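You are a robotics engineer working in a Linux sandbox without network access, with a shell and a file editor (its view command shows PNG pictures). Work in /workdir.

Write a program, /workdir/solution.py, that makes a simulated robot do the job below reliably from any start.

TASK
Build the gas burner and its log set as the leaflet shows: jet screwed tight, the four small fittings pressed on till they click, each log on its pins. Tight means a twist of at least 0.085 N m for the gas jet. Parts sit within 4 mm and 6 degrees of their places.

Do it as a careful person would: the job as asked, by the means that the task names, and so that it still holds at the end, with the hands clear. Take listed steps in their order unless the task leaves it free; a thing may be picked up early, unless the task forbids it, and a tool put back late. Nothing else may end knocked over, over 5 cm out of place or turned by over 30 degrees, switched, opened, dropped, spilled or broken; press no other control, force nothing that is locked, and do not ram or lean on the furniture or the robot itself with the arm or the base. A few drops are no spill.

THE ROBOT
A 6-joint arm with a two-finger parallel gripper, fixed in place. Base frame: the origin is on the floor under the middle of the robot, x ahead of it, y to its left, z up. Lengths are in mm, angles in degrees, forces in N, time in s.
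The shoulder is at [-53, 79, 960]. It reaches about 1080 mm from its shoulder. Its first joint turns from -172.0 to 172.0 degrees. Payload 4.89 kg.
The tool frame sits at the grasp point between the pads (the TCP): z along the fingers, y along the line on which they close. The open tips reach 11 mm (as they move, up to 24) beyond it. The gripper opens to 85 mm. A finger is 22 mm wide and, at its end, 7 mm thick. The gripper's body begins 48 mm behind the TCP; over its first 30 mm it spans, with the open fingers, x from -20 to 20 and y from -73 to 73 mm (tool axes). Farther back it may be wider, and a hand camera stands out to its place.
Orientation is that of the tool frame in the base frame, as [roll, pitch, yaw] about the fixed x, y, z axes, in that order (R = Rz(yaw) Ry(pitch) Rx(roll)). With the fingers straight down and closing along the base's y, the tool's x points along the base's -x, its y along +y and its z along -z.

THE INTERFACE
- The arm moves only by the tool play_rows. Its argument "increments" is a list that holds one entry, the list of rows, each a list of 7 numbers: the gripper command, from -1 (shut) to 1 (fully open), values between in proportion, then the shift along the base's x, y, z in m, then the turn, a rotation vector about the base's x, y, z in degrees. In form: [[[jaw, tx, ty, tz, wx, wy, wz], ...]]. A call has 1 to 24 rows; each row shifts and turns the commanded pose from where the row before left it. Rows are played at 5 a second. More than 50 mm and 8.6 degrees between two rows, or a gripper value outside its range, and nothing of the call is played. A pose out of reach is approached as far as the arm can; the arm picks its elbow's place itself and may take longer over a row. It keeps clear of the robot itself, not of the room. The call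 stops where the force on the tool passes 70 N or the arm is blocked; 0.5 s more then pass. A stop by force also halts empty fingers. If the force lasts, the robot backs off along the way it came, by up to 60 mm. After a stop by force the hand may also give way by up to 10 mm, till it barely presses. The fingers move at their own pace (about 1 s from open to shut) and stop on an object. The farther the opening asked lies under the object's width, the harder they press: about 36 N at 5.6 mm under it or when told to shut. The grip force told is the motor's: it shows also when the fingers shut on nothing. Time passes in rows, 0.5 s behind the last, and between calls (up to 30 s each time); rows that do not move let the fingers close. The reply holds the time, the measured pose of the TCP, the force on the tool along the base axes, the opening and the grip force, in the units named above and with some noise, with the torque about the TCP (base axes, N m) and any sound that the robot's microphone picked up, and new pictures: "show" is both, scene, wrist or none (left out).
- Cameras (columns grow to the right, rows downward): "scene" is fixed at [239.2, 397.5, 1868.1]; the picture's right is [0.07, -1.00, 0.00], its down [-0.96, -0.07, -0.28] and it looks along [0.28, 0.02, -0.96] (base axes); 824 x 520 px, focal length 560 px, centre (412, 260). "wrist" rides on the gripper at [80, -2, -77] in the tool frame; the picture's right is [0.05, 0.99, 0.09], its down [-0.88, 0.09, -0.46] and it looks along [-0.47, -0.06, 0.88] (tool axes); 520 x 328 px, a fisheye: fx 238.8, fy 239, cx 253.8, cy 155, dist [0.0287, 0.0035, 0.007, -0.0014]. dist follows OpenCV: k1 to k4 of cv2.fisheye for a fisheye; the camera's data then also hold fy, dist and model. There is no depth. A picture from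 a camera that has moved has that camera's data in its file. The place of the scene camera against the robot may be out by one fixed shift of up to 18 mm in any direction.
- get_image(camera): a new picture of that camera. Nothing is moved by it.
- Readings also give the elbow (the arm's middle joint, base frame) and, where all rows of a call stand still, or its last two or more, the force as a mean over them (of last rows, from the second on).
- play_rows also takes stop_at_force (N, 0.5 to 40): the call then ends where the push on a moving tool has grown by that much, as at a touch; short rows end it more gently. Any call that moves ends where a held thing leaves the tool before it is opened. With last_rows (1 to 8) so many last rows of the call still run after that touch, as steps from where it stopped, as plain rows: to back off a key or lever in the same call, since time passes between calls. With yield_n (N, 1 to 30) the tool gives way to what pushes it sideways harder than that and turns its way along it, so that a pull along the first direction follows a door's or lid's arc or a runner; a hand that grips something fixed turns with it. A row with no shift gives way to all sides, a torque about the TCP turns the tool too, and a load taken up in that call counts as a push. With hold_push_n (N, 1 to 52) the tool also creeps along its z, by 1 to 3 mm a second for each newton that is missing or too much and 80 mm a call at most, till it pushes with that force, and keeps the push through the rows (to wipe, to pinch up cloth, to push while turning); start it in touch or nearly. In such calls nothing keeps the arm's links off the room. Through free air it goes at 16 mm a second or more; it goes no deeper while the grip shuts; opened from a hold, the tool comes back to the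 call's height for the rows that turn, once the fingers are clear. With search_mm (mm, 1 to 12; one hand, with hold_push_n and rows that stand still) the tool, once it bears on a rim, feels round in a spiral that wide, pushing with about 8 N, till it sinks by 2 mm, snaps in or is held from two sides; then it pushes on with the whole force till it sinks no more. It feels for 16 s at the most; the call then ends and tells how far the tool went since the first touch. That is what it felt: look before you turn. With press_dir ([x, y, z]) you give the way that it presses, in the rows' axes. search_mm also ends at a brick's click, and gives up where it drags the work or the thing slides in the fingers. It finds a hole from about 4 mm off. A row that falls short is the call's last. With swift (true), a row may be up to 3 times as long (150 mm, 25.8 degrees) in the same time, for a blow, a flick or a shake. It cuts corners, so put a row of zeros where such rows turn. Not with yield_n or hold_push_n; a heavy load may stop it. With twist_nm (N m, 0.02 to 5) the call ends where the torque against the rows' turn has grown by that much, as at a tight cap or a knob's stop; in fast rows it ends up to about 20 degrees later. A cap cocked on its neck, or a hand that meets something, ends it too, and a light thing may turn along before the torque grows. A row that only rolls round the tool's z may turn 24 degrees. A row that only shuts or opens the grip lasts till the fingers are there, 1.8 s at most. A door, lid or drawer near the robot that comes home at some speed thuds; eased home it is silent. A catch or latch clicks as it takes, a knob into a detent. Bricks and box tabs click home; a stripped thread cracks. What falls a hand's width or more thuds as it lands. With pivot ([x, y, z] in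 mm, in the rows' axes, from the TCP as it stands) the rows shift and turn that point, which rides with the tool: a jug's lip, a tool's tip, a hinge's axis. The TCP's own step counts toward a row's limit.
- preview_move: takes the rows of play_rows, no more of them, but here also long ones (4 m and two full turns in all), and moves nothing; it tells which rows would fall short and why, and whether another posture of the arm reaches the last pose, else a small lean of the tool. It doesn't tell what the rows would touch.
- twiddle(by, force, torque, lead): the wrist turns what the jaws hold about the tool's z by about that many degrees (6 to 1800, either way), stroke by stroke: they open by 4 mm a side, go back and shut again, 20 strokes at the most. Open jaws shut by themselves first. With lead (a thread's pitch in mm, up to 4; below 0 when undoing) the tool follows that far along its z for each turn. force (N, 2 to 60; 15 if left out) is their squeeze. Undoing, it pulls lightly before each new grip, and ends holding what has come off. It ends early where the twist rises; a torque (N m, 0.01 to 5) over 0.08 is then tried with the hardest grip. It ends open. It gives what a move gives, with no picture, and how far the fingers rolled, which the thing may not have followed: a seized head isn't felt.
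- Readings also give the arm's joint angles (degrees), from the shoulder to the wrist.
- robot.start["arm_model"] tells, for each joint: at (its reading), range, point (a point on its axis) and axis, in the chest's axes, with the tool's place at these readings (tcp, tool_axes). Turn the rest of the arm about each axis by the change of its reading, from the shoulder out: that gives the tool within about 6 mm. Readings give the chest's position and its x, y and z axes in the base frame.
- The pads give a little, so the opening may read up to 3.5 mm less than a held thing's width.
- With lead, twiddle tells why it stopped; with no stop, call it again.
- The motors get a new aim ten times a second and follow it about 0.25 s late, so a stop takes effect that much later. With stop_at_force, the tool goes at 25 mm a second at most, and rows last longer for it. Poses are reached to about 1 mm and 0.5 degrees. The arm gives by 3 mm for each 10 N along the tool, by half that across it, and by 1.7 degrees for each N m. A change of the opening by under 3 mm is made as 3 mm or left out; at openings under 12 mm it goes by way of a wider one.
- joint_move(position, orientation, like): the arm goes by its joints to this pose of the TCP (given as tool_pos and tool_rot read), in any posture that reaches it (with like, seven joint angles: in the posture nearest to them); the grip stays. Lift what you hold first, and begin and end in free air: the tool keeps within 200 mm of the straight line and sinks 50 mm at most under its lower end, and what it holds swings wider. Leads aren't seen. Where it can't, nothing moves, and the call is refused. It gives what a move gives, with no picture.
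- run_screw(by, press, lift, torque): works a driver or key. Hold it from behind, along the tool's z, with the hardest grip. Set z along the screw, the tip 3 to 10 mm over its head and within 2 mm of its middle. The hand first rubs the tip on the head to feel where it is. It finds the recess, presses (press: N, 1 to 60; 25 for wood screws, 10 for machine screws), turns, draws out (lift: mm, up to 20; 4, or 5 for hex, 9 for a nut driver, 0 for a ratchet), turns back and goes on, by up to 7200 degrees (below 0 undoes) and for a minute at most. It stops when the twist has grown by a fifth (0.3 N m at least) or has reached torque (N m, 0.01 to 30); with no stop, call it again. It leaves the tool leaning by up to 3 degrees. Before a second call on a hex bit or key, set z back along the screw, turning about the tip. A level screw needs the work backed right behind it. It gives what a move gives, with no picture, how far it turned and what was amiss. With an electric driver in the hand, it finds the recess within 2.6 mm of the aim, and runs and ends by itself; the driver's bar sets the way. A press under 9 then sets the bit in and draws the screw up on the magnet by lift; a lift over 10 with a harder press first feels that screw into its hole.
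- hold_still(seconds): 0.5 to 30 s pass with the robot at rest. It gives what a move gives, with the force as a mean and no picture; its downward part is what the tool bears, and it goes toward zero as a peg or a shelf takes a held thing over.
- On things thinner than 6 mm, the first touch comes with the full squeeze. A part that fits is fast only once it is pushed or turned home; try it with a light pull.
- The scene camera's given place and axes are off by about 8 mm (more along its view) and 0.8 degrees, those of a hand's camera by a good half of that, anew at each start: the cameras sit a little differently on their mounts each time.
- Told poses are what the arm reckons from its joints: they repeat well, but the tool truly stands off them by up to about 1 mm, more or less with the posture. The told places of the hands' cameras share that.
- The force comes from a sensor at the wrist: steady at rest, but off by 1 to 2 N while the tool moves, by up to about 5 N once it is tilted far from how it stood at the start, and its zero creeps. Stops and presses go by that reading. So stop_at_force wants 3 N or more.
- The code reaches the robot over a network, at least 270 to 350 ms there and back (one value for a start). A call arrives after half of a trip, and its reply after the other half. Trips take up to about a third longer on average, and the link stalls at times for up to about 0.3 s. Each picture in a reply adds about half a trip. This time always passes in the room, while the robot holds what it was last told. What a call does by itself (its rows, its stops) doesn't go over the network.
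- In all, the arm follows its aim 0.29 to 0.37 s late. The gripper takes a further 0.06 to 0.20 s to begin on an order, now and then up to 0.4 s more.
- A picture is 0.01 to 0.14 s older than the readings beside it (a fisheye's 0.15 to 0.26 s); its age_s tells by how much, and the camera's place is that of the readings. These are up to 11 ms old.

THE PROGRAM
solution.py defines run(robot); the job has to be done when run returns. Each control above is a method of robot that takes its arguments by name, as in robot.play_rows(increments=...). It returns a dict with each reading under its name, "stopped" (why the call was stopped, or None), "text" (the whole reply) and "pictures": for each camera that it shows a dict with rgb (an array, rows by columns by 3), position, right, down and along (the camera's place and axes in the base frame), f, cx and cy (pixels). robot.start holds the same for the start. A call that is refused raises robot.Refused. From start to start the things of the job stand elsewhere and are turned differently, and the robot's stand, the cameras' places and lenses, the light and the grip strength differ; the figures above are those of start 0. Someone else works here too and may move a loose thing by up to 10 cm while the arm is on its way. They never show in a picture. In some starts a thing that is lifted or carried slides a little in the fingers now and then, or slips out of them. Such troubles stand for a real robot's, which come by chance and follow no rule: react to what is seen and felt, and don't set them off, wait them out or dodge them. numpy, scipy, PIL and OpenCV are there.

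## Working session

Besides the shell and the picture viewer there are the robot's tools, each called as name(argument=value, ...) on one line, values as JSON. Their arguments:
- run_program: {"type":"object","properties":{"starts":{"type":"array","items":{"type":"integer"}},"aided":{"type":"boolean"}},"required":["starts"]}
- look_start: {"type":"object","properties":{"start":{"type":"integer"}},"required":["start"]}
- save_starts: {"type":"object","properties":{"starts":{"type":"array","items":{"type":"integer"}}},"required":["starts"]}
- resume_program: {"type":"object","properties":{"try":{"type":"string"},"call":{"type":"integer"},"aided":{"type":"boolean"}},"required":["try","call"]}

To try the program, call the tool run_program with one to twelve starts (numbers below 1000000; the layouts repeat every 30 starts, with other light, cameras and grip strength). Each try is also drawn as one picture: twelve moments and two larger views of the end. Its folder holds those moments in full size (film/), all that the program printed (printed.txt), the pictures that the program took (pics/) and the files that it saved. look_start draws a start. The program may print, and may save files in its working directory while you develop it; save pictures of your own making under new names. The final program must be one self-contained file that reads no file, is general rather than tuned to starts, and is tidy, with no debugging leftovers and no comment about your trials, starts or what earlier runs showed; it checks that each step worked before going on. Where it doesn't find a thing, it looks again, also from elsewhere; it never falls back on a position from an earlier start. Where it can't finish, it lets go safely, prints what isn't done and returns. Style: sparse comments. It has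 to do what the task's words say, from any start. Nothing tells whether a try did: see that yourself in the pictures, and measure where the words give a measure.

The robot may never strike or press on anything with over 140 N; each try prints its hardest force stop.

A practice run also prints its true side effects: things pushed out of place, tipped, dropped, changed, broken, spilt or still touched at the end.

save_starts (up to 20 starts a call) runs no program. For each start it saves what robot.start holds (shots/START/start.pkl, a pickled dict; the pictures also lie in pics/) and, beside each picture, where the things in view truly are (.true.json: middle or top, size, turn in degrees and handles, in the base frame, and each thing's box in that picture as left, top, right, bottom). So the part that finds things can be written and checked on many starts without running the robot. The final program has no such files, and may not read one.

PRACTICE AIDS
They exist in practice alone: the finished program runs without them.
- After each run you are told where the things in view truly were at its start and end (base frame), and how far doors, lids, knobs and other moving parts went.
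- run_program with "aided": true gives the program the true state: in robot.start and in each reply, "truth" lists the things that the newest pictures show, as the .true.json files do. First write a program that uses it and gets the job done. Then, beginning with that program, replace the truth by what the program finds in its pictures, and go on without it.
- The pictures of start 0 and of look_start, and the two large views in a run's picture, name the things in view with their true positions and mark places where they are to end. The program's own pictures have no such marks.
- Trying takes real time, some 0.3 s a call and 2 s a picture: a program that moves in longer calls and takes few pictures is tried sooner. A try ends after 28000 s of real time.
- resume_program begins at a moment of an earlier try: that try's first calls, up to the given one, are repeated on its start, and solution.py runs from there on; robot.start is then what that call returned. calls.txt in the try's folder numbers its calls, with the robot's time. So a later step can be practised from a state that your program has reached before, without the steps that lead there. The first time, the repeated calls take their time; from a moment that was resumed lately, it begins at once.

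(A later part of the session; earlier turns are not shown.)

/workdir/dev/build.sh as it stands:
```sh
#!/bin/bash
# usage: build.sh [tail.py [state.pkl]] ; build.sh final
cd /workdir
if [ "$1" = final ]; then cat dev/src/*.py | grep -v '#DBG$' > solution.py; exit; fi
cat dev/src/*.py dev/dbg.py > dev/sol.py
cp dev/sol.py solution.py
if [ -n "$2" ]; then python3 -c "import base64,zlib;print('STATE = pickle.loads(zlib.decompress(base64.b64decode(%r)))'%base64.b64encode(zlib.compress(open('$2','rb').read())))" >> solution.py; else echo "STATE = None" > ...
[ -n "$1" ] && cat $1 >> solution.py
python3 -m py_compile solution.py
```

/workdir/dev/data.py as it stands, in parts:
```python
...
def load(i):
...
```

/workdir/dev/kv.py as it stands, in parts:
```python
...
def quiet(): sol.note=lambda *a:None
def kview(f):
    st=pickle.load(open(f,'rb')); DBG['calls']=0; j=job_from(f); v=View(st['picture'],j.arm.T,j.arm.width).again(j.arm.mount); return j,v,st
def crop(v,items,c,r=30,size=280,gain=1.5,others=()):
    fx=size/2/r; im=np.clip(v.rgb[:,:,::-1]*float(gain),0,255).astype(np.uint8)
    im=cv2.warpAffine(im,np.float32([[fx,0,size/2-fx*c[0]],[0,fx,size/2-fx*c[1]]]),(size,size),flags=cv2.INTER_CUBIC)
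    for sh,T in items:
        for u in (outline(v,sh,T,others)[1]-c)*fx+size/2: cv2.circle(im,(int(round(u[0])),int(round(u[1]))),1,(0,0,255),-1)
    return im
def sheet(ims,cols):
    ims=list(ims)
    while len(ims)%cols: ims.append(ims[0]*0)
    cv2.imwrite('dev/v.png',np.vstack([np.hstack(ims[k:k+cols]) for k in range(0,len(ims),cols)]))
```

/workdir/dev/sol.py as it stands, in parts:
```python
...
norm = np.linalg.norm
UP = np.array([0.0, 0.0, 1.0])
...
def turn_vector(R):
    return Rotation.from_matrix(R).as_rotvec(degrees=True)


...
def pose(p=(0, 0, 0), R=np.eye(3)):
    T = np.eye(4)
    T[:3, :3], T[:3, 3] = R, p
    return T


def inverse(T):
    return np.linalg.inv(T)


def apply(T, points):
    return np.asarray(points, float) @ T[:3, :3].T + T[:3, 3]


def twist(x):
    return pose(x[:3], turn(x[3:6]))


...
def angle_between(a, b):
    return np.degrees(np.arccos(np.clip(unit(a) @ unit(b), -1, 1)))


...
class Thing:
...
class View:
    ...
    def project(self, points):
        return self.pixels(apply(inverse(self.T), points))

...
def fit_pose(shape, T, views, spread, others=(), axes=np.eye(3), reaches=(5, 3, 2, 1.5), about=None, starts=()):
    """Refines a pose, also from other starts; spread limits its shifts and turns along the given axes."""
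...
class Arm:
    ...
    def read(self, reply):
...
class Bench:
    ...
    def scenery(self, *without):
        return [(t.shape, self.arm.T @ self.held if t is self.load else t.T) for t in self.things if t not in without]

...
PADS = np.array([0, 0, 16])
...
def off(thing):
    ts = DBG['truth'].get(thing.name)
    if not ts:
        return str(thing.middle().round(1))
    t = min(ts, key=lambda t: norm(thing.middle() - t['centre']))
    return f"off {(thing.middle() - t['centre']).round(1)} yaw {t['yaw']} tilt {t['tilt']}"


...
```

View /workdir/runs/036_start63/film.png

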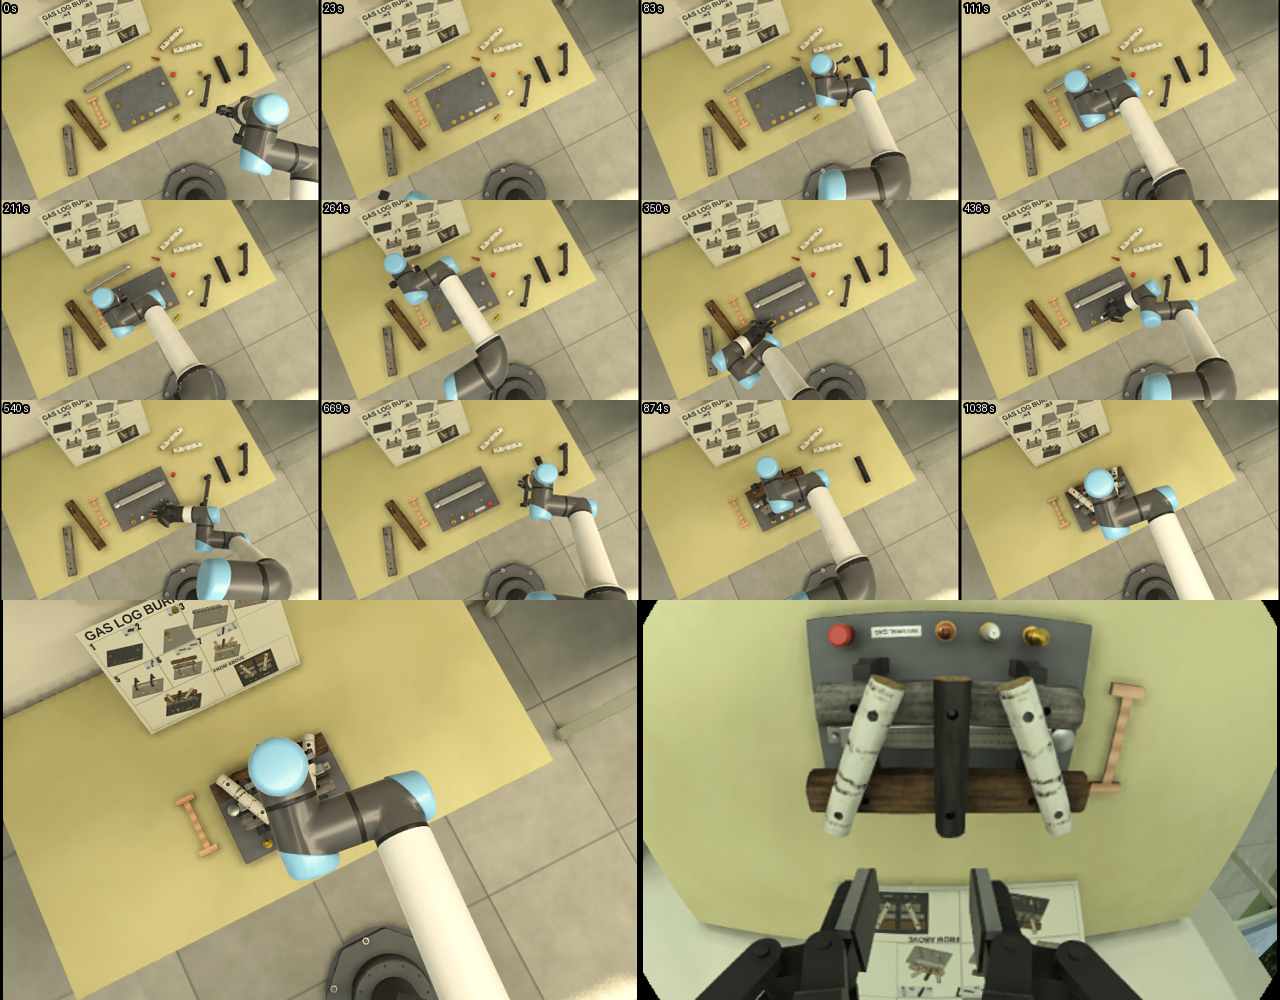

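```bash
cd /workdir && awk -F'[][ ]' '$2>=118 && $2<=175' runs/036_start61/notes.txt | cut -c1-200; echo ......; awk -F'[][ ]' '$2>=248 && $2<=285' runs/036_start61/notes.txt | cut -c1-200; ls runs/036_start61/d01[2-6]* runs/036_start61/d02[5-8]*
```

```text
[118 300s cpu38] gripped 26.00 [ 0.3  0.5 -0.3] [-0.07 -0.65  0.88]
[119 302s cpu38] lifted 26.00 [ 0.1 -0.2 -2.3] [ 0.12 -0.02 -0.01]
[121 308s cpu39] measure 4 [ 0.6  -0.02 -0.35] [-0.02  0.41 -0.08] 0.94 off [ 0.4 -0.4 -0. ] yaw -30.0 tilt 1
[124 315s cpu39] put -1.04 [-0.2 -0.6 -1.6]
[128 323s cpu39] spot gas jet 1.31 off [-0.2 -0.3 -0. ] yaw -18.0 tilt 90
[128 323s cpu40] fetch gas jet 8 12.26 [ 58. 777. 774. -36.  90. 163.] [291.29 797.32 743.03]
[131 332s cpu40] last look 1.00 [ 0.36  0.55 -0.  ] off [ 0.2  0.3 -0.1] yaw -18.0 tilt 90
[139 346s cpu40] gripped 0.00 [2.4 1.9 5.8] [ 0.88 -0.11  2.38]
[143 355s cpu41] spot gas jet 0.80 off [ 1.1 -3.7  0.5] yaw 14.0 tilt 90
[143 355s cpu42] plan gas jet 0.07 [ 58. 589. 769.   0.  90. -49.] [ 49. 687. 792.  -0.  90. -10.]
[147 367s cpu42] last look 0.54 [-1.16  2.7   0.  ] off [-0.  -1.   0.5] yaw 14.0 tilt 90
[153 378s cpu42] gripped 20.80 [ 0.4  0.3 -0.1] [-0.05  0.07 -0.23]
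[154 380s cpu42] lifted 20.80 [ 0.2 -0.1 -0.1] [ 0.02  0.05 -0.02]
[156 384s cpu42] register [ 0.1  -0.07 -0.28] [0.   0.01 0.03] 0.83
[156 384s cpu43] measure 100 [-0.03  0.09 -0.21] [ 0.03  0.07 -0.03] 0.49 off [-0.3 -1.2  1.1] yaw -31.0 tilt 90
[157 387s cpu43] aligned 1.08 [-0.28 -0.17 -0.52] [-0.13 -0.07  0.1 ]
[158 389s cpu43] snapshot 
[159 389s cpu43] register [-0.01  0.04  0.14] [0.   0.01 0.01] 0.80
[159 389s cpu43] measure 4 [-0.08  0.1  -0.4 ] [-0.02  0.04  0.02] 0.59 off [-0.  -0.3  1.1] yaw -31.0 tilt 90
[159 389s cpu43] aligned 0.83 [-0.59 -0.26  0.52] [-0.15 -0.03  0.  ]
[159 389s cpu43] try 0 [0. 0. 0.]
[161 393s cpu43]    > play_rows stopped in row 5: TOUCH {} [0.3, -0.1, 0.4] 20.80
[161 393s cpu43] ease 8.75 [-0.1 -0.2  0.8] [ 0.03 -0.02  0.  ]
[162 395s cpu43] ease 8.75 [-0.2 -0.3  3.3] [ 0.02 -0.03  0.  ]
[163 396s cpu43] ease 8.75 [-0.7 -1.3  6.8] [ 0.03  0.01 -0.01]
[166 399s cpu43] register [-0.01 -0.19 -0.19] [0.   0.01 0.01] 0.79
[166 399s cpu44] measure 4 [0.13 0.01 0.48] [-0.03  0.05  0.02] 0.63 off [-0.1 -0.3  0.8] yaw -31.0 tilt 90
[167 401s cpu44] aligned 1.79 [-0.62 -0.04  0.12] [-0.18  0.01  0.  ]
[168 401s cpu44] register [-0.04  0.26  0.06] [ 0.    0.01 -0.01] 0.80
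[168 401s cpu44] measure 4 [-0.06  0.06 -0.31] [ 0.02  0.07 -0.01] 0.59 off [-0.1 -0.2  0.9] yaw -31.0 tilt 90
[168 401s cpu44] aligned 0.72 [-0.6  -0.21  0.35] [-0.25  0.04 -0.  ]
[168 401s cpu44] try 1 [-0.  0.  0.]
[170 405s cpu44]    > play_rows stopped in row 5: TOUCH {} [0.3, -0.3, 0.0] 20.80
[170 405s cpu44] ease 8.61 [-0.2 -0.8  0.4] [ 0.12 -0.04  0.02]
[171 406s cpu44] ease 8.61 [-0.6 -0.9  2.6] [ 0.1  -0.08  0.03]
[172 408s cpu44] ease 8.61 [-1.2 -1.7  6.3] [ 0.08 -0.06  0.01]
[174 410s cpu44] try 2 [ 0.13 -1.8   0.  ]
......
[248 512s cpu45] ease 8.99 [-0.1 -0.3  3.5] [0.02 0.   0.  ]
[249 514s cpu45] ease 8.99 [-0.6 -0.8  7.1] [-0.04  0.04  0.  ]
[251 516s cpu45] TROUBLE gas jet the gas jet does not go onto its place
[255 525s cpu45] measure 4 [ 0.14 -0.14  0.29] [-0.03  0.13  0.05] 0.50 off [ 0.2 -1.3  1.7] yaw 9.0 tilt 90
[258 531s cpu45]    > play_rows stopped in row 6: TOUCH {} [0.7, 0.0, 0.7] 20.80
[258 531s cpu45] put 0.68 [0.7 0.  0.7]
[263 539s cpu45] spot gas jet 1.36 off [ 0.2  0.  -0. ] yaw 9.0 tilt 90
[263 539s cpu47] fetch gas jet 8 8.48 [ 66. 763. 771. -35. 111. 153.] [291.29 797.32 743.03]
[267 552s cpu47] last look 0.82 [ 0.18  0.48 -0.  ] off [ 0.4  0.5 -0.1] yaw 9.0 tilt 90
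[273 563s cpu47] gripped 20.80 [-0.7 -1.2 -0.1] [-1.02  0.53 -0.19]
[274 565s cpu47] lifted 20.80 [-0.6 -1.4 -0.3] [ 0.16 -0.06  0.1 ]
[277 572s cpu47] measure 4 [-0.22  0.16  0.04] [-0.11  0.37 -0.16] 1.00 off [0.6 0.  0.6] yaw 90.0 tilt 1
[281 580s cpu47]    > play_rows stopped in row 6: TOUCH {} [1.5, 0.9, 3.1] 20.80
[281 580s cpu47] put 1.04 [1.5 0.9 3.1]
[285 588s cpu47] spot gas jet 1.35 off [0.3 0.5 0.5] yaw 89.0 tilt 0
[285 588s cpu48] plan gas jet 0.08 [ 65. 719. 769.   0.  90.   7.] [ 49. 687. 792.  -0.  90.  50.]
runs/036_start61/d0128_spot.jpg
runs/036_start61/d0131_last.jpg
runs/036_start61/d0143_spot.jpg
runs/036_start61/d0147_last.jpg
runs/036_start61/d0156_align.jpg
runs/036_start61/d0159_align.jpg
runs/036_start61/d0166_align.jpg
runs/036_start61/d0168_align.jpg
runs/036_start61/d0263_spot.jpg
runs/036_start61/d0267_last.jpg
runs/036_start61/d0285_spot.jpg
runs/036_start61/d0288_last.jpg
```

```bash
cd /workdir && cat dev/kv.py dev/offl.py; awk -F'[][ ]' '$2>=440 && $2<=500' runs/036_start61/notes.txt | cut -c1-200 | grep -v register | head -60
```

```text
from offl import *
import sol
def quiet(): sol.note=lambda *a:None
def kview(f):
    st=pickle.load(open(f,'rb')); DBG['calls']=0; j=job_from(f); v=View(st['picture'],j.arm.T,j.arm.width).again(j.arm.mount); return j,v,st
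def crop(v,items,c,r=30,size=280,gain=1.5,others=()):
    fx=size/2/r; im=np.clip(v.rgb[:,:,::-1]*float(gain),0,255).astype(np.uint8)
    im=cv2.warpAffine(im,np.float32([[fx,0,size/2-fx*c[0]],[0,fx,size/2-fx*c[1]]]),(size,size),flags=cv2.INTER_CUBIC)
    for sh,T in items:
        for u in (outline(v,sh,T,others)[1]-c)*fx+size/2: cv2.circle(im,(int(round(u[0])),int(round(u[1]))),1,(0,0,255),-1)
    return im
def sheet(ims,cols):
    ims=list(ims)
    while len(ims)%cols: ims.append(ims[0]*0)
    cv2.imwrite('dev/v.png',np.vstack([np.hstack(ims[k:k+cols]) for k in range(0,len(ims),cols)]))
import sys; sys.path.insert(0,'dev')
from sol import *
import json,glob
class Fake:
    Refused=Exception
    def __init__(s,st):
        T=st['tool']; cam=T@st['camera']
        s.start=dict(tool_pos=T[:3,3],tool_rot=Rotation.from_matrix(T[:3,:3]).as_euler('xyz',degrees=True),ft_force=[0,0,0],ft_torque=[0,0,0],width=st['width'],stopped=None,
          pictures=dict(wrist=dict(rgb=np.zeros((8,8,3),np.uint8),position=cam[:3,3],right=cam[:3,0],down=cam[:3,1],along=cam[:3,2],f=239,cx=0,cy=0),scene=dict(st['scene'],rgb=np.zeros((8,8,3),np.uint8))))
def job_from(path,cls=None):
    st=pickle.load(open(path,'rb')); j=(cls or globals().get('Job',Hands))(Fake(st)); restore(j,st); return j
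def named(j,n,k=0): return [t for t in j.things if t.name==n][k]
[443 1004s cpu59] last look 1.00 [ 0.06  0.26 -0.  ] off [ 0.2  0.6 -0.2] yaw -1.0 tilt 101
[447 1012s cpu59] gripped 16.80 [ 0.6 -0.8  0.1] [ 0.4  -0.17  1.38]
[448 1014s cpu59] lifted 16.80 [ 0.5 -0.5 -0.3] [0.08 0.09 0.  ]
[452 1027s cpu59] measure 4 [0.26 0.09 0.83] [-0.01  0.37  0.07] 0.99 off [ 0.4  0.3 -0.5] yaw 166.0 tilt 101
[456 1034s cpu59]    > play_rows stopped in row 6: TOUCH {} [0.9, -0.3, 0.2] 16.80
[456 1034s cpu59] put -0.30 [ 0.9 -0.3  0.2]
[460 1042s cpu59] spot flame sensor 1.14 off [-0.2 -0.2 -0.2] yaw -157.0 tilt 100
[460 1042s cpu59] plan flame sensor 7.23 [ 79. 706. 770. -21. 132. 119.] [ 18. 495. 788.   7.  35.  98.]
[463 1050s cpu60] last look 0.91 [-0.23  0.34 -0.01] off [-0.4  0.2 -0.2] yaw -157.0 tilt 100
[466 1057s cpu60] gripped 16.40 [-0.3 -1.3 -0.1] [ 0.13 -0.54  0.27]
[467 1058s cpu60] lifted 16.40 [-0.2 -1.4 -1. ] [ 0.12 -0.07  0.18]
[470 1068s cpu60] measure 4 [0.33 0.47 4.65] [0.12 0.88 0.65] 0.69 off [-0.3  2.2 -2.2] yaw -93.0 tilt 5
[473 1073s cpu60] aligned 5.41 [-0.24 -0.16  0.08] [0.2  0.37 0.05]
[474 1073s cpu60] measure 4 [0.11 0.26 0.52] [-0.06  0.32  0.05] 0.71 off [ 0.   2.8 -1.9] yaw -93.0 tilt 5
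[475 1075s cpu60] aligned 0.47 [-0.37  0.11 -0.27] [ 0.02 -0.04  0.01]
[476 1077s cpu60] snapshot 
[477 1077s cpu60] measure 4 [-0.04 -0.02 -0.03] [-0.03 -0.01 -0.08] 0.70 off [ 0.   2.6 -2.4] yaw -93.0 tilt 6
[477 1077s cpu60] aligned 0.47 [-0.29  0.2  -0.3 ] [ 0.03 -0.12  0.  ]
[477 1077s cpu60] try 0 [0. 0. 0.]
[479 1081s cpu60]    > play_rows stopped in row 6: TOUCH {} [1.7, 1.2, 3.2] 16.40
[479 1081s cpu60] ease 8.49 [ 0.2 -0.4  1.2] [-0.01 -0.01  0.01]
[480 1083s cpu60] ease 8.43 [-0.9 -0.7  5.8] [0.14 0.06 0.06]
[483 1085s cpu60] measure 4 [-0.09  0.06 -0.13] [-0.15  0.01 -0.33] 0.68 off [-0.1  2.8 -2.1] yaw -93.0 tilt 6
[484 1088s cpu61] aligned 0.56 [-0.32  0.32 -0.09] [ 0.22 -0.01 -0.01]
[484 1088s cpu61] try 1 [-0.  0.  0.]
[486 1091s cpu61]    > play_rows stopped in row 6: TOUCH {} [1.8, 1.5, 2.9] 16.40
[486 1091s cpu61] ease 8.20 [0.6 0.1 1.1] [0.01 0.05 0.08]
[487 1093s cpu61] ease 8.13 [-0.4 -0.2  5.4] [0.12 0.07 0.07]
[489 1095s cpu61] try 2 [ 0.13 -1.8   0.  ]
[493 1102s cpu61]    > play_rows stopped in row 6: TOUCH {} [1.3, 1.0, 2.9] 16.40
[493 1102s cpu61] ease 8.20 [ 0.  -0.4  0.8] [0.   0.   0.02]
[494 1104s cpu61] ease 8.23 [-0.5 -0.6  5.1] [0.11 0.04 0.05]
[497 1106s cpu61] measure 4 [ 0.07 -0.19  0.42] [-0.04  0.07 -0.26] 0.71 off [ 0.2  2.4 -2.3] yaw -93.0 tilt 6
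[500 1111s cpu61] aligned 2.04 [-0.47  0.4   0.03] [-0.41 -0.11  0.  ]
```

```bash
cd /workdir && cat dev/t_meas.py; grep -h 'measure' runs/036_start68/notes.txt | sed -n 8,24p | cut -c1-160; ls runs/*/k*measure.pkl | wc -l; du -sh runs
```

```text
from kv import *
quiet()
rows=[]
for f in sorted(glob.glob('runs/031_start*/k*_measure.pkl')):
    st=pickle.load(open(f,'rb'))
    n=st['things'][st['load']][0]
    j,v,st=kview(f); tool=j.arm.T; t=j.load
    o=[]
    frame=pose(apply(tool,(0,0,16)),tool[:3,:3])
    for s in [np.zeros(6),*SLIDES[0]]:
        T0=frame@twist(np.array(s,float))@inverse(frame)@tool@j.held
        T,a=fit_pose(t.shape,T0,[v],(0.5,0.6,1,0.7,1,1),j.scenery(t),tool[:3,:3],(5,4,3,2,1.5),apply(tool,(0,0,16)))
        o.append(a)
    o=np.array(o)
    if o[1:].max()>o[0]+0.04 or o[0]<0.7: print(f[9:],n,o.round(2))
[149 426s cpu32] measure 4 [0.63 0.1  1.54] [ 0.05 -0.68  0.15] 0.90 off [-0.9  0.3 -1.1] yaw 155.0 tilt 1
[153 431s cpu33] measure 4 [-0.04  0.24 -0.14] [0.02 0.05 0.18] 0.96 off [-0.6 -0.4 -0.7] yaw 155.0 tilt 1
[157 436s cpu33] measure 4 [-0.01 -0.09 -0.24] [-0.01  0.02 -0.08] 1.00 off [-0.8 -0.6 -0.4] yaw 155.0 tilt 1
[196 515s cpu35] measure 4 [ 0.07  0.14 -0.08] [-0.   -0.13 -0.09] 0.80 off [-0.5  1.9  0.1] yaw 40.0 tilt 90
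[214 552s cpu37] measure 4 [0.42 0.04 1.03] [-0.16 -1.21 -0.32] 0.85 off [-0.4  0.7  0.5] yaw -36.0 tilt 2
[218 556s cpu37] measure 4 [-0.23  0.16  3.03] [ 0.   -0.49  0.11] 0.55 off [-1.   1.8 -1.3] yaw -36.0 tilt 5
[222 561s cpu37] measure 4 [ 0.02 -0.15  0.22] [ 0.02 -0.5  -0.05] 0.65 off [-1.5  1.5 -1.2] yaw -36.0 tilt 4
[227 568s cpu37] measure 4 [-0.1  -0.05 -0.02] [-0.03 -0.16 -0.1 ] 0.63 off [-1.5  1.7 -1.3] yaw -36.0 tilt 4
[235 579s cpu38] measure 4 [-0.18 -0.22 -0.31] [-0.04 -0.   -0.21] 0.67 off [-1.5  1.4 -1.1] yaw -36.0 tilt 4
[249 600s cpu38] measure 4 [ 0.07 -0.01  0.45] [-0.02 -0.11 -0.06] 0.64 off [-1.1  1.2 -1.4] yaw -36.0 tilt 4
[253 605s cpu38] measure 4 [-0.82  0.21  1.41] [-0.07 -0.19 -0.01] 0.70 off [-2.2  1.7 -3.2] yaw -36.0 tilt 4
[262 618s cpu38] measure 4 [-0.02  0.04  0.1 ] [ 0.   -0.19  0.01] 0.70 off [-2.1  1.7 -3.2] yaw -36.0 tilt 3
[264 620s cpu38] measure 4 [-0.19  0.11 -0.44] [ 0.02 -0.    0.11] 0.69 off [-1.4  2.1 -3. ] yaw -36.0 tilt 3
[285 651s cpu39] measure 4 [ 0.1  -0.06  0.42] [-0.01 -0.09 -0.09] 0.68 off [-1.8  1.9 -3.1] yaw -36.0 tilt 3
[289 656s cpu39] measure 4 [-0.15  0.27 -0.28] [-0.01 -0.02  0.17] 0.71 off [-1.5  2.  -3. ] yaw -36.0 tilt 3
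[332 746s cpu40] measure 4 [-0.31  0.04 -1.01] [0.   0.08 0.11] 1.00 off [-0.4  0.7  0.4] yaw -119.0 tilt 101
[355 795s cpu41] measure 4 [-0.01  0.17 -0.26] [-0.    0.64  0.11] 0.95 off [-0.5 -0.4  0.6] yaw -53.0 tilt 1
1677
3.6G	runs
```

```bash
cd /workdir && dev/build.sh && cat > dev/t1.py <<'P'
from kv import *
quiet()
ims=[]
for f in ['runs/036_start61/k0470_measure.pkl','runs/036_start68/k0218_measure.pkl']:
    j,v,st=kview(f); tool=j.arm.T; t=j.load
    c=v.project(apply(tool@j.held,t.shape.middle))
    print(st['truth'][t.name], j.held[:3,2])
    ims.append(crop(v,[(t.shape,tool@j.held)],c,60,320,1.2,j.scenery(t)))
    for spread,s in [((0.5,0.6,1,0.7,1,1),(0,0,3.5,0,0,0)),((1.5,0.6,1.5,0.7,5,1),(0,0,0,0,0,0)),((0.5,0.6,1,0.7,1,1),(0,0,0,0,5,0)),((0.5,0.6,1,0.7,1,1),(0,0,0,0,-5,0))]:
        frame=pose(apply(tool,PADS),tool[:3,:3])
        T0=frame@twist(np.array(s,float))@inverse(frame)@tool@j.held
        T,a=fit_pose(t.shape,T0,[v],spread,j.scenery(t),tool[:3,:3],(5,4,3,2,1.5),apply(tool,PADS))
        d=inverse(frame)@T@inverse(tool@j.held)@frame
        print(s,a,d[:3,3],turn_vector(d[:3,:3]),off(Thing(t.name,T)),angle_between(T[:3,2],UP))
        ims.append(crop(v,[(t.shape,T)],c,60,320,1.2,j.scenery(t)))
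sheet(ims,5)
P
python3 dev/t1.py
```

```text
[{'name': 'flame sensor', 'centre': [530.0, 528.0, 828.0], 'size': [17.0, 17.0, 44.0], 'yaw': -93.0, 'tilt': 5, 'foot_top_z': [805.0, 850.0]}] [ 0.82 -0.   -0.57]
(0, 0, 3.5, 0, 0, 0) 0.6851851851851852 [0.34 0.32 4.86] [0.12 0.88 0.65] off [-0.3  2.2 -2.2] yaw -93.0 tilt 5 0.9203629801134678
(0, 0, 0, 0, 0, 0) 0.6842105263157895 [ 0.54  0.09 -0.21] [ 0.29 -4.42  0.97] off [ 0.3 -0.7  0.2] yaw -93.0 tilt 5 4.6022874477217535
(0, 0, 0, 0, 5, 0) 0.5531914893617021 [0.76 0.22 2.81] [-0.03  5.69  0.04] off [ 0.  -0.1 -0.1] yaw -93.0 tilt 5 5.5942444004565
(0, 0, 0, 0, -5, 0) 0.5964912280701754 [0.09 0.24 0.11] [ 0.16 -5.09  0.63] off [ 0.3 -0.6 -0.5] yaw -93.0 tilt 5 5.216755265012356
[{'name': 'spark electrode', 'centre': [255.0, 550.0, 816.0], 'size': [17.0, 17.0, 40.0], 'yaw': -36.0, 'tilt': 5, 'foot_top_z': [795.0, 836.0]}] [ 0.78 -0.01 -0.63]
(0, 0, 3.5, 0, 0, 0) 0.5517241379310345 [-0.23  0.14  2.93] [ 0.   -0.49  0.11] off [-1.   1.8 -1.3] yaw -36.0 tilt 5 0.3238900742709647
(0, 0, 0, 0, 0, 0) 0.9285714285714286 [0.25 0.25 0.01] [-0.19 -5.41 -0.38] off [-0.2  0.8  0.2] yaw -36.0 tilt 5 5.176918439824181
(0, 0, 0, 0, 5, 0) 0.35294117647058826 [-0.42  0.24 -1.63] [-0.02  4.4   0.12] off [ 1.8 -1.7  2. ] yaw -36.0 tilt 5 4.697453963163632
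(0, 0, 0, 0, -5, 0) 0.9285714285714286 [0.11 0.26 0.17] [-0.21 -5.38 -0.4 ] off [-0.3  0.8 -0. ] yaw -36.0 tilt 5 5.145605387271441
```

View /workdir/dev/v.png

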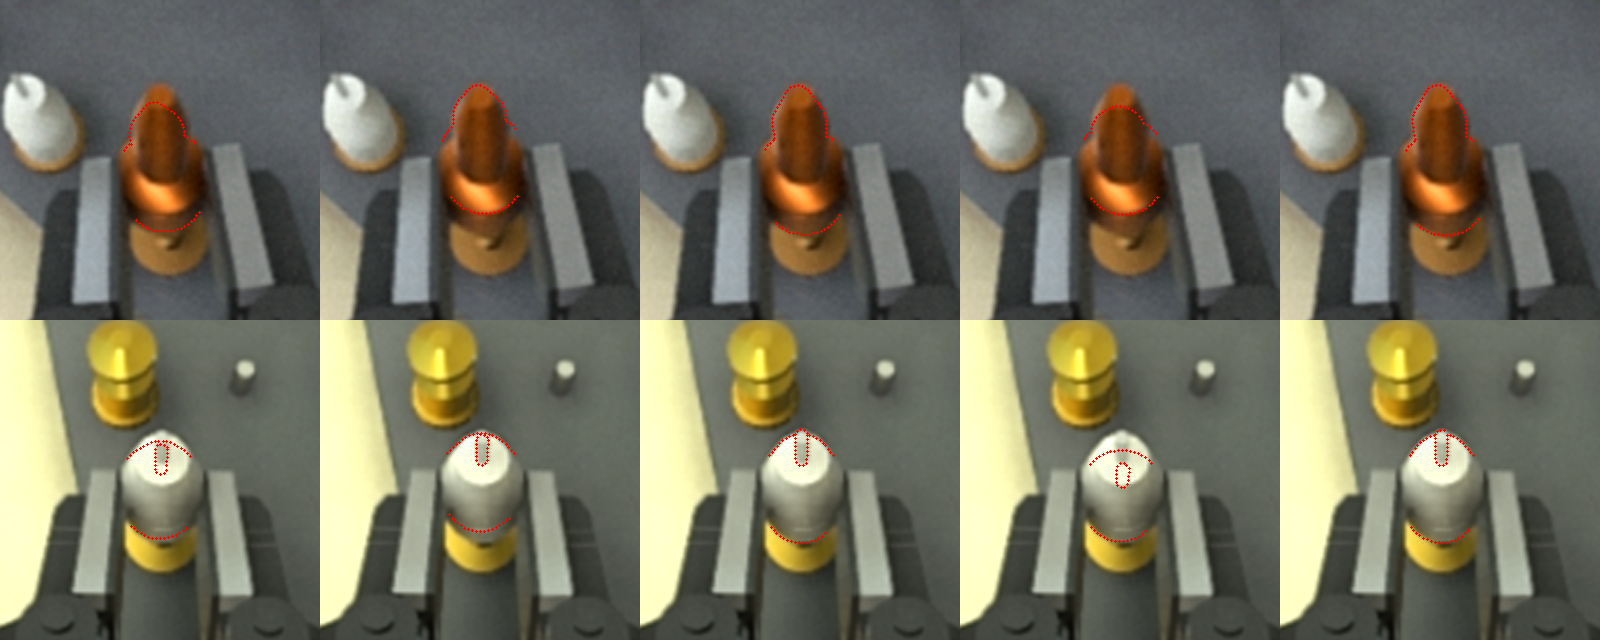

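```bash
cd /workdir && cat > dev/t_meas2.py <<'P'
from kv import *
import sys,itertools
from multiprocessing import Pool
quiet(); cv2.setNumThreads(1)
SM=['gas jet','igniter button','pilot hood','spark electrode','flame sensor']
Z=[(0,0,3.5,0,0,0),(0,0,7,0,0,0)]; R=[(0,0,0,0,5,0),(0,0,0,0,-5,0)]
S={'cur':((0.5,0.6,1,0.7,1,1),Z),'rz':((0.5,0.6,1,0.7,1,1),R+Z),'s3':((0.5,0.6,1,0.7,3,1),Z),'s3r':((0.5,0.6,1,0.7,3,1),R+Z),'s5':((0.7,0.6,0.8,0.7,5,1),Z)}
def one(d):
    out=[]; last={}; prev=None
    notes=open(d+'/notes.txt').read()
    grips=[int(l[1:].split()[0]) for l in notes.split('\n') if '] gripped' in l]
    for f in sorted(glob.glob(d+'/k*_measure.pkl')):
        st=pickle.load(open(f,'rb')); n=st['things'][st['load']][0]
        if n not in SM or n not in st['truth']: continue
        c=int(f.split('/k')[1][:4]); g=max([x for x in grips if x<=c],default=-1)
        j,v,st=kview(f); tool=j.arm.T; t=j.load; tr=st['truth'][n][0]
        if g!=prev: last={k:j.held for k in S}; cnt=0
        prev=g; cnt+=1
        if cnt>4: continue
        row={}
        for k,(spread,starts) in S.items():
            T,a=fit_pose(t.shape,tool@last[k],[v],spread,j.scenery(t),tool[:3,:3],(5,4,3,2,1.5),apply(tool,PADS),starts)
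            if a>0.35: last[k]=inverse(tool)@T
            T=tool@last[k]
            row[k]=(*(apply(T,t.shape.middle)-tr['centre']),angle_between(T[:3,2],UP)-tr['tilt'],a)
        if tr['tilt']<30 and norm(row['cur'][:3])<12: out.append((f,n,row))
    return out
if __name__=='__main__':
    res=sum(Pool(2).map(one,sorted(glob.glob('runs/03[1-9]_start*'))),[])
    pickle.dump(res,open('dev/meas2.pkl','wb'))
    for k in S:
        E=np.array([r[2][k] for r in res]); h=norm(E[:,:2],axis=1)
        print(k,len(E),'h rms',np.sqrt((h**2).mean()).round(2),'>1.8',(h>1.8).sum(),'>2.4',(h>2.4).sum(),'z',E[:,2].std().round(2),'tilt rms',np.sqrt((E[:,3]**2).mean()).round(2),'>2.5',(abs(E[:,3])>2.5).sum(),'a',E[:,4].mean().round(3))
    for f,n,r in res:
        if any(norm(e[:2])>2.2 or abs(e[3])>3 for e in r.values()): print(f[5:-12],n[:5],*[f'{k} {norm(e[:2]):.1f} {e[3]:.0f} {e[4]:.2f} |' for k,e in r.items()])
P
time OMP_NUM_THREADS=1 python3 dev/t_meas2.py
```

```text
multiprocessing.pool.RemoteTraceback: 
"""
Traceback (most recent call last):
  File "/workdir/dev/t_meas2.py", line 10, in one
    notes=open(d+'/notes.txt').read()
          ~~~~^^^^^^^^^^^^^^^^
FileNotFoundError: [Errno 2] No such file or directory: 'runs/034_start2/notes.txt'
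"""

The above exception was the direct cause of the following exception:

Traceback (most recent call last):
  File "/workdir/dev/t_meas2.py", line 29, in <module>
    res=sum(Pool(2).map(one,sorted(glob.glob('runs/03[1-9]_start*'))),[])
            ~~~~~~~~~~~^^^^^^^^^^^^^^^^^^^^^^^^^^^^^^^^^^^^^^^^^^^^^^
FileNotFoundError: [Errno 2] No such file or directory: 'runs/034_start2/notes.txt'

real	1m54.480s
user	3m40.551s
sys	0m1.530s
```

```bash
cd /workdir && sed -i "s#sorted(glob.glob('runs/03\[1-9\]_start\*'))#[f[:-10] for f in sorted(glob.glob('runs/03[1-9]_start*/notes.txt'))]#" dev/t_meas2.py && time OMP_NUM_THREADS=1 python3 dev/t_meas2.py
```

```text
cur 600 h rms 0.8 >1.8 22 >2.4 7 z 0.89 tilt rms 0.85 >2.5 14 a 0.905
rz 600 h rms 0.77 >1.8 13 >2.4 3 z 0.82 tilt rms 1.35 >2.5 39 a 0.912
s3 600 h rms 0.81 >1.8 23 >2.4 7 z 0.89 tilt rms 1.19 >2.5 24 a 0.912
s3r 600 h rms 0.81 >1.8 21 >2.4 6 z 0.88 tilt rms 1.46 >2.5 46 a 0.918
s5 600 h rms 0.84 >1.8 24 >2.4 10 z 1.15 tilt rms 1.75 >2.5 79 a 0.915
031_start1/k0325 ignit cur 0.8 0 0.98 | rz 0.8 0 0.98 | s3 0.7 2 1.00 | s3r 0.7 2 1.00 | s5 0.6 3 1.00 |
031_start1/k0329 ignit cur 1.0 1 0.98 | rz 1.0 1 0.98 | s3 0.8 2 1.00 | s3r 0.8 2 1.00 | s5 0.7 4 1.00 |
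031_start11/k0047 gas j cur 0.1 0 0.78 | rz 0.2 5 0.91 | s3 0.1 1 0.83 | s3r 0.1 1 0.83 | s5 0.3 2 0.87 |
031_start11/k0162 pilot cur 2.2 -1 1.00 | rz 2.2 -1 1.00 | s3 2.2 1 0.95 | s3r 2.2 1 0.95 | s5 2.0 0 1.00 |
031_start11/k0164 pilot cur 1.5 -1 0.93 | rz 1.8 3 1.00 | s3 1.5 1 0.97 | s3r 1.5 1 0.97 | s5 1.2 0 0.95 |
031_start4/k0042 gas j cur 0.8 0 0.80 | rz 0.9 5 0.90 | s3 0.8 0 0.82 | s3r 0.8 4 0.93 | s5 0.8 0 0.83 |
031_start4/k0044 gas j cur 0.5 0 0.85 | rz 0.6 5 0.88 | s3 0.5 0 0.85 | s3r 0.5 3 0.93 | s5 0.4 1 0.89 |
031_start5/k0040 gas j cur 0.2 0 0.85 | rz 0.2 0 0.85 | s3 0.2 1 0.81 | s3r 0.3 4 0.87 | s5 0.2 1 0.81 |
031_start6/k0046 gas j cur 0.7 -0 0.93 | rz 0.7 -0 0.93 | s3 0.6 0 0.93 | s3r 0.6 0 0.93 | s5 1.3 8 0.96 |
031_start6/k0054 gas j cur 0.6 -0 0.92 | rz 0.6 -0 0.92 | s3 0.6 -0 0.93 | s3r 0.6 -0 0.93 | s5 1.7 8 0.96 |
031_start6/k0072 gas j cur 0.7 -0 0.88 | rz 0.7 -0 0.88 | s3 0.7 -1 0.92 | s3r 0.7 -1 0.92 | s5 1.9 9 0.87 |
031_start6/k0208 pilot cur 0.9 -1 0.91 | rz 0.9 4 1.00 | s3 0.8 -1 0.96 | s3r 0.8 -1 0.96 | s5 1.0 -0 1.00 |
031_start6/k0322 ignit cur 0.9 1 1.00 | rz 0.9 1 1.00 | s3 0.7 3 1.00 | s3r 0.7 3 1.00 | s5 0.7 4 1.00 |
031_start7/k0044 gas j cur 0.6 0 0.77 | rz 0.6 0 0.77 | s3 0.6 0 0.75 | s3r 0.6 5 0.83 | s5 0.6 1 0.73 |
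031_start7/k0240 ignit cur 0.6 1 0.94 | rz 0.6 1 0.94 | s3 0.7 2 0.93 | s3r 0.7 2 0.93 | s5 0.7 3 0.90 |
031_start9/k0044 gas j cur 0.4 0 0.82 | rz 0.4 0 0.82 | s3 0.4 1 0.70 | s3r 0.4 5 0.81 | s5 0.2 2 0.86 |
032_start10/k0065 gas j cur 0.3 0 0.88 | rz 0.3 0 0.88 | s3 0.3 0 0.88 | s3r 0.3 4 0.96 | s5 0.3 0 0.83 |
032_start10/k0272 ignit cur 0.5 1 1.00 | rz 0.5 1 1.00 | s3 0.3 2 1.00 | s3r 0.3 2 1.00 | s5 0.1 4 1.00 |
032_start4/k0045 gas j cur 0.9 0 0.93 | rz 0.9 5 1.00 | s3 0.9 0 0.89 | s3r 0.9 0 0.89 | s5 0.7 1 0.88 |
033_start0/k0043 gas j cur 0.6 0 0.88 | rz 0.6 0 0.88 | s3 0.6 1 0.84 | s3r 0.6 1 0.84 | s5 0.8 7 0.91 |
033_start0/k0045 gas j cur 0.7 0 0.71 | rz 0.7 0 0.71 | s3 0.7 1 0.57 | s3r 0.7 6 0.77 | s5 1.1 8 0.71 |
033_start0/k0102 pilot cur 0.3 0 0.92 | rz 0.5 5 1.00 | s3 0.3 1 0.96 | s3r 0.3 1 0.96 | s5 0.3 1 0.96 |
033_start0/k0105 pilot cur 0.3 0 0.96 | rz 0.7 5 1.00 | s3 0.4 1 1.00 | s3r 0.4 1 1.00 | s5 0.4 1 1.00 |
033_start0/k0108 pilot cur 0.3 0 1.00 | rz 0.4 5 1.00 | s3 0.3 1 1.00 | s3r 0.3 1 1.00 | s5 0.3 1 1.00 |
033_start12/k0062 gas j cur 0.3 0 0.76 | rz 0.4 5 0.83 | s3 0.4 1 0.77 | s3r 0.4 5 0.84 | s5 0.3 2 0.78 |
033_start12/k0271 ignit cur 0.5 0 1.00 | rz 0.5 0 1.00 | s3 0.4 2 1.00 | s3r 0.4 2 1.00 | s5 0.2 3 1.00 |
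033_start12/k0273 ignit cur 0.6 0 1.00 | rz 0.6 0 1.00 | s3 0.4 3 1.00 | s3r 0.4 3 1.00 | s5 0.2 3 1.00 |
033_start13/k0265 ignit cur 0.4 0 0.99 | rz 0.4 0 0.99 | s3 0.4 2 1.00 | s3r 0.4 2 1.00 | s5 0.4 4 1.00 |
033_start13/k0268 ignit cur 0.6 0 1.00 | rz 0.6 0 1.00 | s3 0.4 2 1.00 | s3r 0.4 2 1.00 | s5 0.2 3 1.00 |
033_start13/k0270 ignit cur 0.8 0 0.96 | rz 0.8 0 0.96 | s3 0.4 3 0.99 | s3r 0.4 3 0.99 | s5 0.3 4 0.97 |
033_start14/k0042 gas j cur 0.9 0 0.80 | rz 1.1 5 0.90 | s3 0.9 1 0.84 | s3r 1.1 6 0.95 | s5 1.0 1 0.76 |
033_start14/k0231 ignit cur 0.8 1 0.98 | rz 0.8 1 0.98 | s3 1.1 3 0.98 | s3r 1.1 3 0.98 | s5 1.2 4 1.00 |
033_start16/k0209 flame cur 0.9 -1 0.76 | rz 0.9 -1 0.76 | s3 2.3 3 0.58 | s3r 0.8 0 0.76 | s5 2.3 3 0.64 |
033_start16/k0211 flame cur 0.5 0 0.78 | rz 0.5 0 0.78 | s3 2.5 4 0.61 | s3r 0.5 1 0.85 | s5 2.5 4 0.61 |
033_start16/k0213 flame cur 0.5 0 0.61 | rz 0.5 0 0.61 | s3 2.6 4 0.74 | s3r 2.6 4 0.74 | s5 2.6 4 0.74 |
033_start16/k0243 ignit cur 0.6 0 1.00 | rz 0.6 0 1.00 | s3 0.6 2 1.00 | s3r 0.6 2 1.00 | s5 0.6 3 1.00 |
033_start16/k0248 ignit cur 0.3 0 0.98 | rz 0.3 0 0.98 | s3 0.4 3 1.00 | s3r 0.4 3 1.00 | s5 0.5 4 0.98 |
033_start17/k0263 ignit cur 0.6 0 1.00 | rz 0.6 5 0.95 | s3 0.4 3 0.97 | s3r 0.4 3 0.97 | s5 0.5 4 0.97 |
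033_start17/k0266 ignit cur 0.9 -1 0.98 | rz 0.7 4 0.98 | s3 0.6 2 0.98 | s3r 0.6 2 0.98 | s5 0.6 3 0.98 |
033_start17/k0269 ignit cur 0.6 -1 0.93 | rz 0.8 3 0.98 | s3 0.6 1 0.98 | s3r 0.6 1 0.98 | s5 0.8 2 0.97 |
033_start18/k0201 flame cur 2.0 0 0.81 | rz 2.0 0 0.81 | s3 2.1 0 0.84 | s3r 2.1 0 0.84 | s5 2.4 1 0.85 |
033_start18/k0245 ignit cur 0.9 1 1.00 | rz 0.9 1 1.00 | s3 0.7 2 1.00 | s3r 0.7 2 1.00 | s5 0.7 3 1.00 |
033_start19/k0044 gas j cur 0.3 0 0.52 | rz 0.2 5 0.69 | s3 0.2 2 0.65 | s3r 0.2 2 0.65 | s5 0.2 3 0.72 |
033_start19/k0238 ignit cur 0.3 0 1.00 | rz 0.3 0 1.00 | s3 0.3 3 1.00 | s3r 0.3 3 1.00 | s5 0.4 3 1.00 |
033_start2/k0262 ignit cur 0.5 0 1.00 | rz 0.5 0 1.00 | s3 0.2 3 1.00 | s3r 0.2 3 1.00 | s5 0.2 4 1.00 |
035_start50/k0042 gas j cur 0.5 -5 0.80 | rz 0.3 -1 1.00 | s3 0.3 -2 1.00 | s3r 0.3 -2 1.00 | s5 0.3 -0 1.00 |
035_start50/k0063 gas j cur 0.9 0 0.85 | rz 0.9 5 0.93 | s3 0.9 1 0.83 | s3r 0.9 4 0.88 | s5 1.4 1 0.79 |
035_start50/k0067 gas j cur 0.7 0 0.88 | rz 1.4 5 0.95 | s3 0.7 1 0.90 | s3r 1.4 4 0.95 | s5 1.2 3 0.93 |
035_start50/k0071 gas j cur 0.6 0 0.95 | rz 1.3 5 1.00 | s3 0.6 2 0.90 | s3r 1.3 5 0.95 | s5 1.1 4 0.95 |
035_start50/k0305 flame cur 0.2 -0 0.73 | rz 0.2 -0 0.73 | s3 3.1 6 0.76 | s3r 3.1 6 0.76 | s5 2.7 7 0.78 |
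035_start50/k0345 ignit cur 0.8 0 1.00 | rz 0.8 0 1.00 | s3 0.8 2 1.00 | s3r 0.8 2 1.00 | s5 0.9 3 1.00 |
035_start50/k0347 ignit cur 0.8 0 1.00 | rz 0.8 0 1.00 | s3 0.8 2 1.00 | s3r 0.8 2 1.00 | s5 0.8 4 1.00 |
035_start50/k0352 ignit cur 0.2 -1 1.00 | rz 0.2 -1 1.00 | s3 0.2 2 1.00 | s3r 0.2 2 1.00 | s5 0.5 3 1.00 |
035_start51/k0267 ignit cur 1.9 1 1.00 | rz 0.8 5 1.00 | s3 0.9 3 0.97 | s3r 0.9 3 0.97 | s5 0.9 4 0.98 |
035_start51/k0269 ignit cur 1.1 0 1.00 | rz 0.5 5 0.98 | s3 0.5 3 1.00 | s3r 0.5 3 1.00 | s5 0.5 4 0.98 |
035_start51/k0273 ignit cur 1.2 0 0.95 | rz 0.8 4 0.97 | s3 0.8 2 0.97 | s3r 0.8 2 0.97 | s5 0.8 3 0.94 |
035_start52/k0043 gas j cur 0.4 0 0.44 | rz 0.4 5 0.55 | s3 0.6 1 0.74 | s3r 0.6 1 0.74 | s5 0.4 2 0.64 |
035_start52/k0046 gas j cur 0.7 -0 0.62 | rz 0.3 10 0.56 | s3 0.6 -2 0.70 | s3r 0.6 -2 0.70 | s5 0.9 -5 0.56 |
035_start52/k0290 pilot cur 1.0 -1 1.00 | rz 1.0 -1 1.00 | s3 1.2 -0 0.96 | s3r 1.1 -1 1.00 | s5 2.9 3 0.97 |
035_start54/k0059 gas j cur 0.8 0 0.84 | rz 0.8 5 0.93 | s3 0.8 0 0.88 | s3r 0.8 3 0.96 | s5 0.8 1 0.88 |
035_start54/k0146 pilot cur 0.7 0 0.91 | rz 0.2 5 1.00 | s3 0.6 1 0.86 | s3r 0.2 4 1.00 | s5 0.4 3 0.88 |
035_start54/k0150 pilot cur 0.3 0 1.00 | rz 0.4 5 0.96 | s3 0.2 1 0.96 | s3r 0.3 4 0.96 | s5 0.2 3 0.96 |
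035_start54/k0155 pilot cur 1.1 -1 1.00 | rz 0.5 3 1.00 | s3 1.0 -0 1.00 | s3r 0.6 3 1.00 | s5 0.8 2 1.00 |
035_start55/k0042 gas j cur 0.3 0 0.71 | rz 0.3 0 0.71 | s3 0.3 1 0.67 | s3r 0.3 4 0.81 | s5 0.4 2 0.78 |
035_start56/k0216 flame cur 0.0 0 0.61 | rz 0.0 0 0.61 | s3 3.3 8 0.77 | s3r 3.3 8 0.77 | s5 2.7 8 0.75 |
035_start56/k0252 ignit cur 0.4 1 1.00 | rz 0.4 1 1.00 | s3 0.3 3 1.00 | s3r 0.3 3 1.00 | s5 0.2 4 1.00 |
035_start56/k0254 ignit cur 0.6 0 0.99 | rz 0.6 0 0.99 | s3 0.3 2 1.00 | s3r 0.3 2 1.00 | s5 0.1 4 1.00 |
035_start57/k0044 gas j cur 1.3 0 0.70 | rz 1.3 0 0.70 | s3 1.2 0 0.55 | s3r 1.3 6 0.70 | s5 1.4 1 0.64 |
035_start57/k0281 ignit cur 1.2 0 0.98 | rz 1.2 0 0.98 | s3 1.0 2 1.00 | s3r 1.0 2 1.00 | s5 0.9 3 0.98 |
035_start58/k0043 gas j cur 0.1 -1 0.87 | rz 0.2 4 0.93 | s3 0.1 0 0.88 | s3r 0.1 0 0.88 | s5 0.2 1 0.89 |
035_start59/k0044 gas j cur 0.5 0 0.87 | rz 0.5 0 0.87 | s3 0.5 1 0.78 | s3r 0.5 1 0.78 | s5 0.8 7 0.82 |
035_start59/k0046 gas j cur 0.6 0 0.68 | rz 0.6 0 0.68 | s3 0.6 2 0.67 | s3r 0.6 2 0.67 | s5 1.0 8 0.62 |
036_start54/k0080 gas j cur 0.3 0 0.69 | rz 0.3 0 0.69 | s3 0.3 2 0.63 | s3r 0.3 2 0.63 | s5 0.3 3 0.63 |
036_start61/k0296 gas j cur 0.7 0 0.82 | rz 0.6 5 0.91 | s3 0.7 2 0.91 | s3r 0.7 2 0.91 | s5 1.0 4 1.00 |
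036_start61/k0470 flame cur 2.3 -4 0.69 | rz 2.3 -4 0.69 | s3 2.1 -4 0.72 | s3r 2.1 -4 0.72 | s5 1.8 -3 0.70 |
036_start61/k0474 flame cur 2.8 -4 0.71 | rz 2.8 -4 0.71 | s3 2.7 -4 0.68 | s3r 2.7 -4 0.75 | s5 2.4 -4 0.68 |
036_start61/k0477 flame cur 2.6 -6 0.70 | rz 2.6 -6 0.70 | s3 2.5 -6 0.70 | s3r 2.6 -6 0.70 | s5 3.3 -5 0.69 |
036_start61/k0483 flame cur 2.8 -5 0.68 | rz 2.8 -5 0.68 | s3 2.7 -6 0.75 | s3r 2.7 -5 0.70 | s5 3.3 -5 0.73 |
036_start61/k0590 flame cur 0.3 -0 0.61 | rz 0.3 -0 0.61 | s3 1.8 3 0.71 | s3r 1.1 3 0.68 | s5 2.7 3 0.68 |
036_start61/k0625 ignit cur 1.2 0 1.00 | rz 1.2 0 1.00 | s3 1.0 2 1.00 | s3r 1.0 2 1.00 | s5 0.8 4 1.00 |
036_start61/k0628 ignit cur 1.3 0 1.00 | rz 1.3 0 1.00 | s3 1.0 3 1.00 | s3r 1.0 3 1.00 | s5 0.7 4 1.00 |
036_start61/k0630 ignit cur 1.2 0 1.00 | rz 1.2 0 1.00 | s3 0.8 2 1.00 | s3r 0.8 2 1.00 | s5 0.5 4 1.00 |
036_start62/k0047 gas j cur 0.1 0 0.84 | rz 0.1 0 0.84 | s3 0.1 1 0.79 | s3r 0.2 6 0.91 | s5 0.2 1 0.88 |
036_start62/k0266 ignit cur 0.8 0 0.96 | rz 0.8 0 0.96 | s3 0.6 0 0.98 | s3r 0.6 0 0.98 | s5 1.2 4 1.00 |
036_start66/k0041 gas j cur 1.0 0 0.77 | rz 0.9 5 0.84 | s3 1.0 0 0.77 | s3r 0.9 5 0.84 | s5 0.8 0 0.81 |
036_start66/k0227 flame cur 2.4 -4 0.71 | rz 1.7 0 0.87 | s3 0.7 -1 0.86 | s3r 1.6 -0 0.89 | s5 0.4 -0 0.82 |
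036_start66/k0229 flame cur 2.4 -3 0.59 | rz 1.3 -0 0.94 | s3 0.7 -1 0.90 | s3r 1.3 -0 0.96 | s5 0.4 -1 0.90 |
036_start66/k0232 flame cur 0.4 -3 0.65 | rz 1.3 0 0.92 | s3 0.6 -0 0.85 | s3r 1.2 0 0.94 | s5 0.4 -0 0.85 |
036_start67/k0136 pilot cur 0.4 0 0.95 | rz 0.4 0 0.95 | s3 0.2 2 0.98 | s3r 0.2 2 0.98 | s5 0.0 3 1.00 |
036_start68/k0149 pilot cur 1.0 -0 0.90 | rz 1.4 4 0.96 | s3 1.2 2 1.00 | s3r 1.2 2 1.00 | s5 1.4 3 1.00 |
036_start68/k0153 pilot cur 0.7 -0 0.96 | rz 1.1 3 1.00 | s3 0.9 1 1.00 | s3r 0.9 1 1.00 | s5 1.1 2 1.00 |
036_start68/k0157 pilot cur 1.0 -1 1.00 | rz 1.5 4 1.00 | s3 1.2 1 1.00 | s3r 1.2 1 1.00 | s5 1.4 2 1.00 |
036_start68/k0218 spark cur 2.0 -5 0.55 | rz 0.8 0 0.93 | s3 1.8 2 0.93 | s3r 1.8 2 0.93 | s5 1.5 1 0.95 |
036_start68/k0222 spark cur 2.1 -3 0.65 | rz 1.0 1 0.93 | s3 2.0 2 0.89 | s3r 2.0 2 0.96 | s5 1.7 2 0.91 |
036_start68/k0227 spark cur 2.3 -4 0.63 | rz 1.1 1 0.93 | s3 2.1 2 0.89 | s3r 2.1 2 0.89 | s5 1.8 2 0.91 |
036_start69/k0045 gas j cur 0.4 0 0.62 | rz 0.3 5 0.72 | s3 0.3 1 0.68 | s3r 0.3 1 0.68 | s5 0.4 2 0.72 |
036_start71/k0186 spark cur 3.0 -4 0.70 | rz 1.5 -1 0.73 | s3 2.2 -3 0.74 | s3r 2.2 -3 0.74 | s5 2.1 -2 0.77 |
036_start71/k0188 spark cur 2.6 -3 0.73 | rz 1.3 -1 0.83 | s3 1.9 -2 0.82 | s3r 1.9 -2 0.82 | s5 1.9 -2 0.86 |
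036_start71/k0192 spark cur 2.7 -3 0.78 | rz 1.4 -1 0.92 | s3 2.0 -2 0.86 | s3r 2.0 -2 0.86 | s5 2.0 -2 0.89 |
036_start88/k0042 gas j cur 0.1 0 0.54 | rz 0.2 5 0.68 | s3 0.2 2 0.62 | s3r 0.2 2 0.62 | s5 0.2 3 0.72 |
real	2m29.894s
user	4m26.139s
sys	0m1.274s
```

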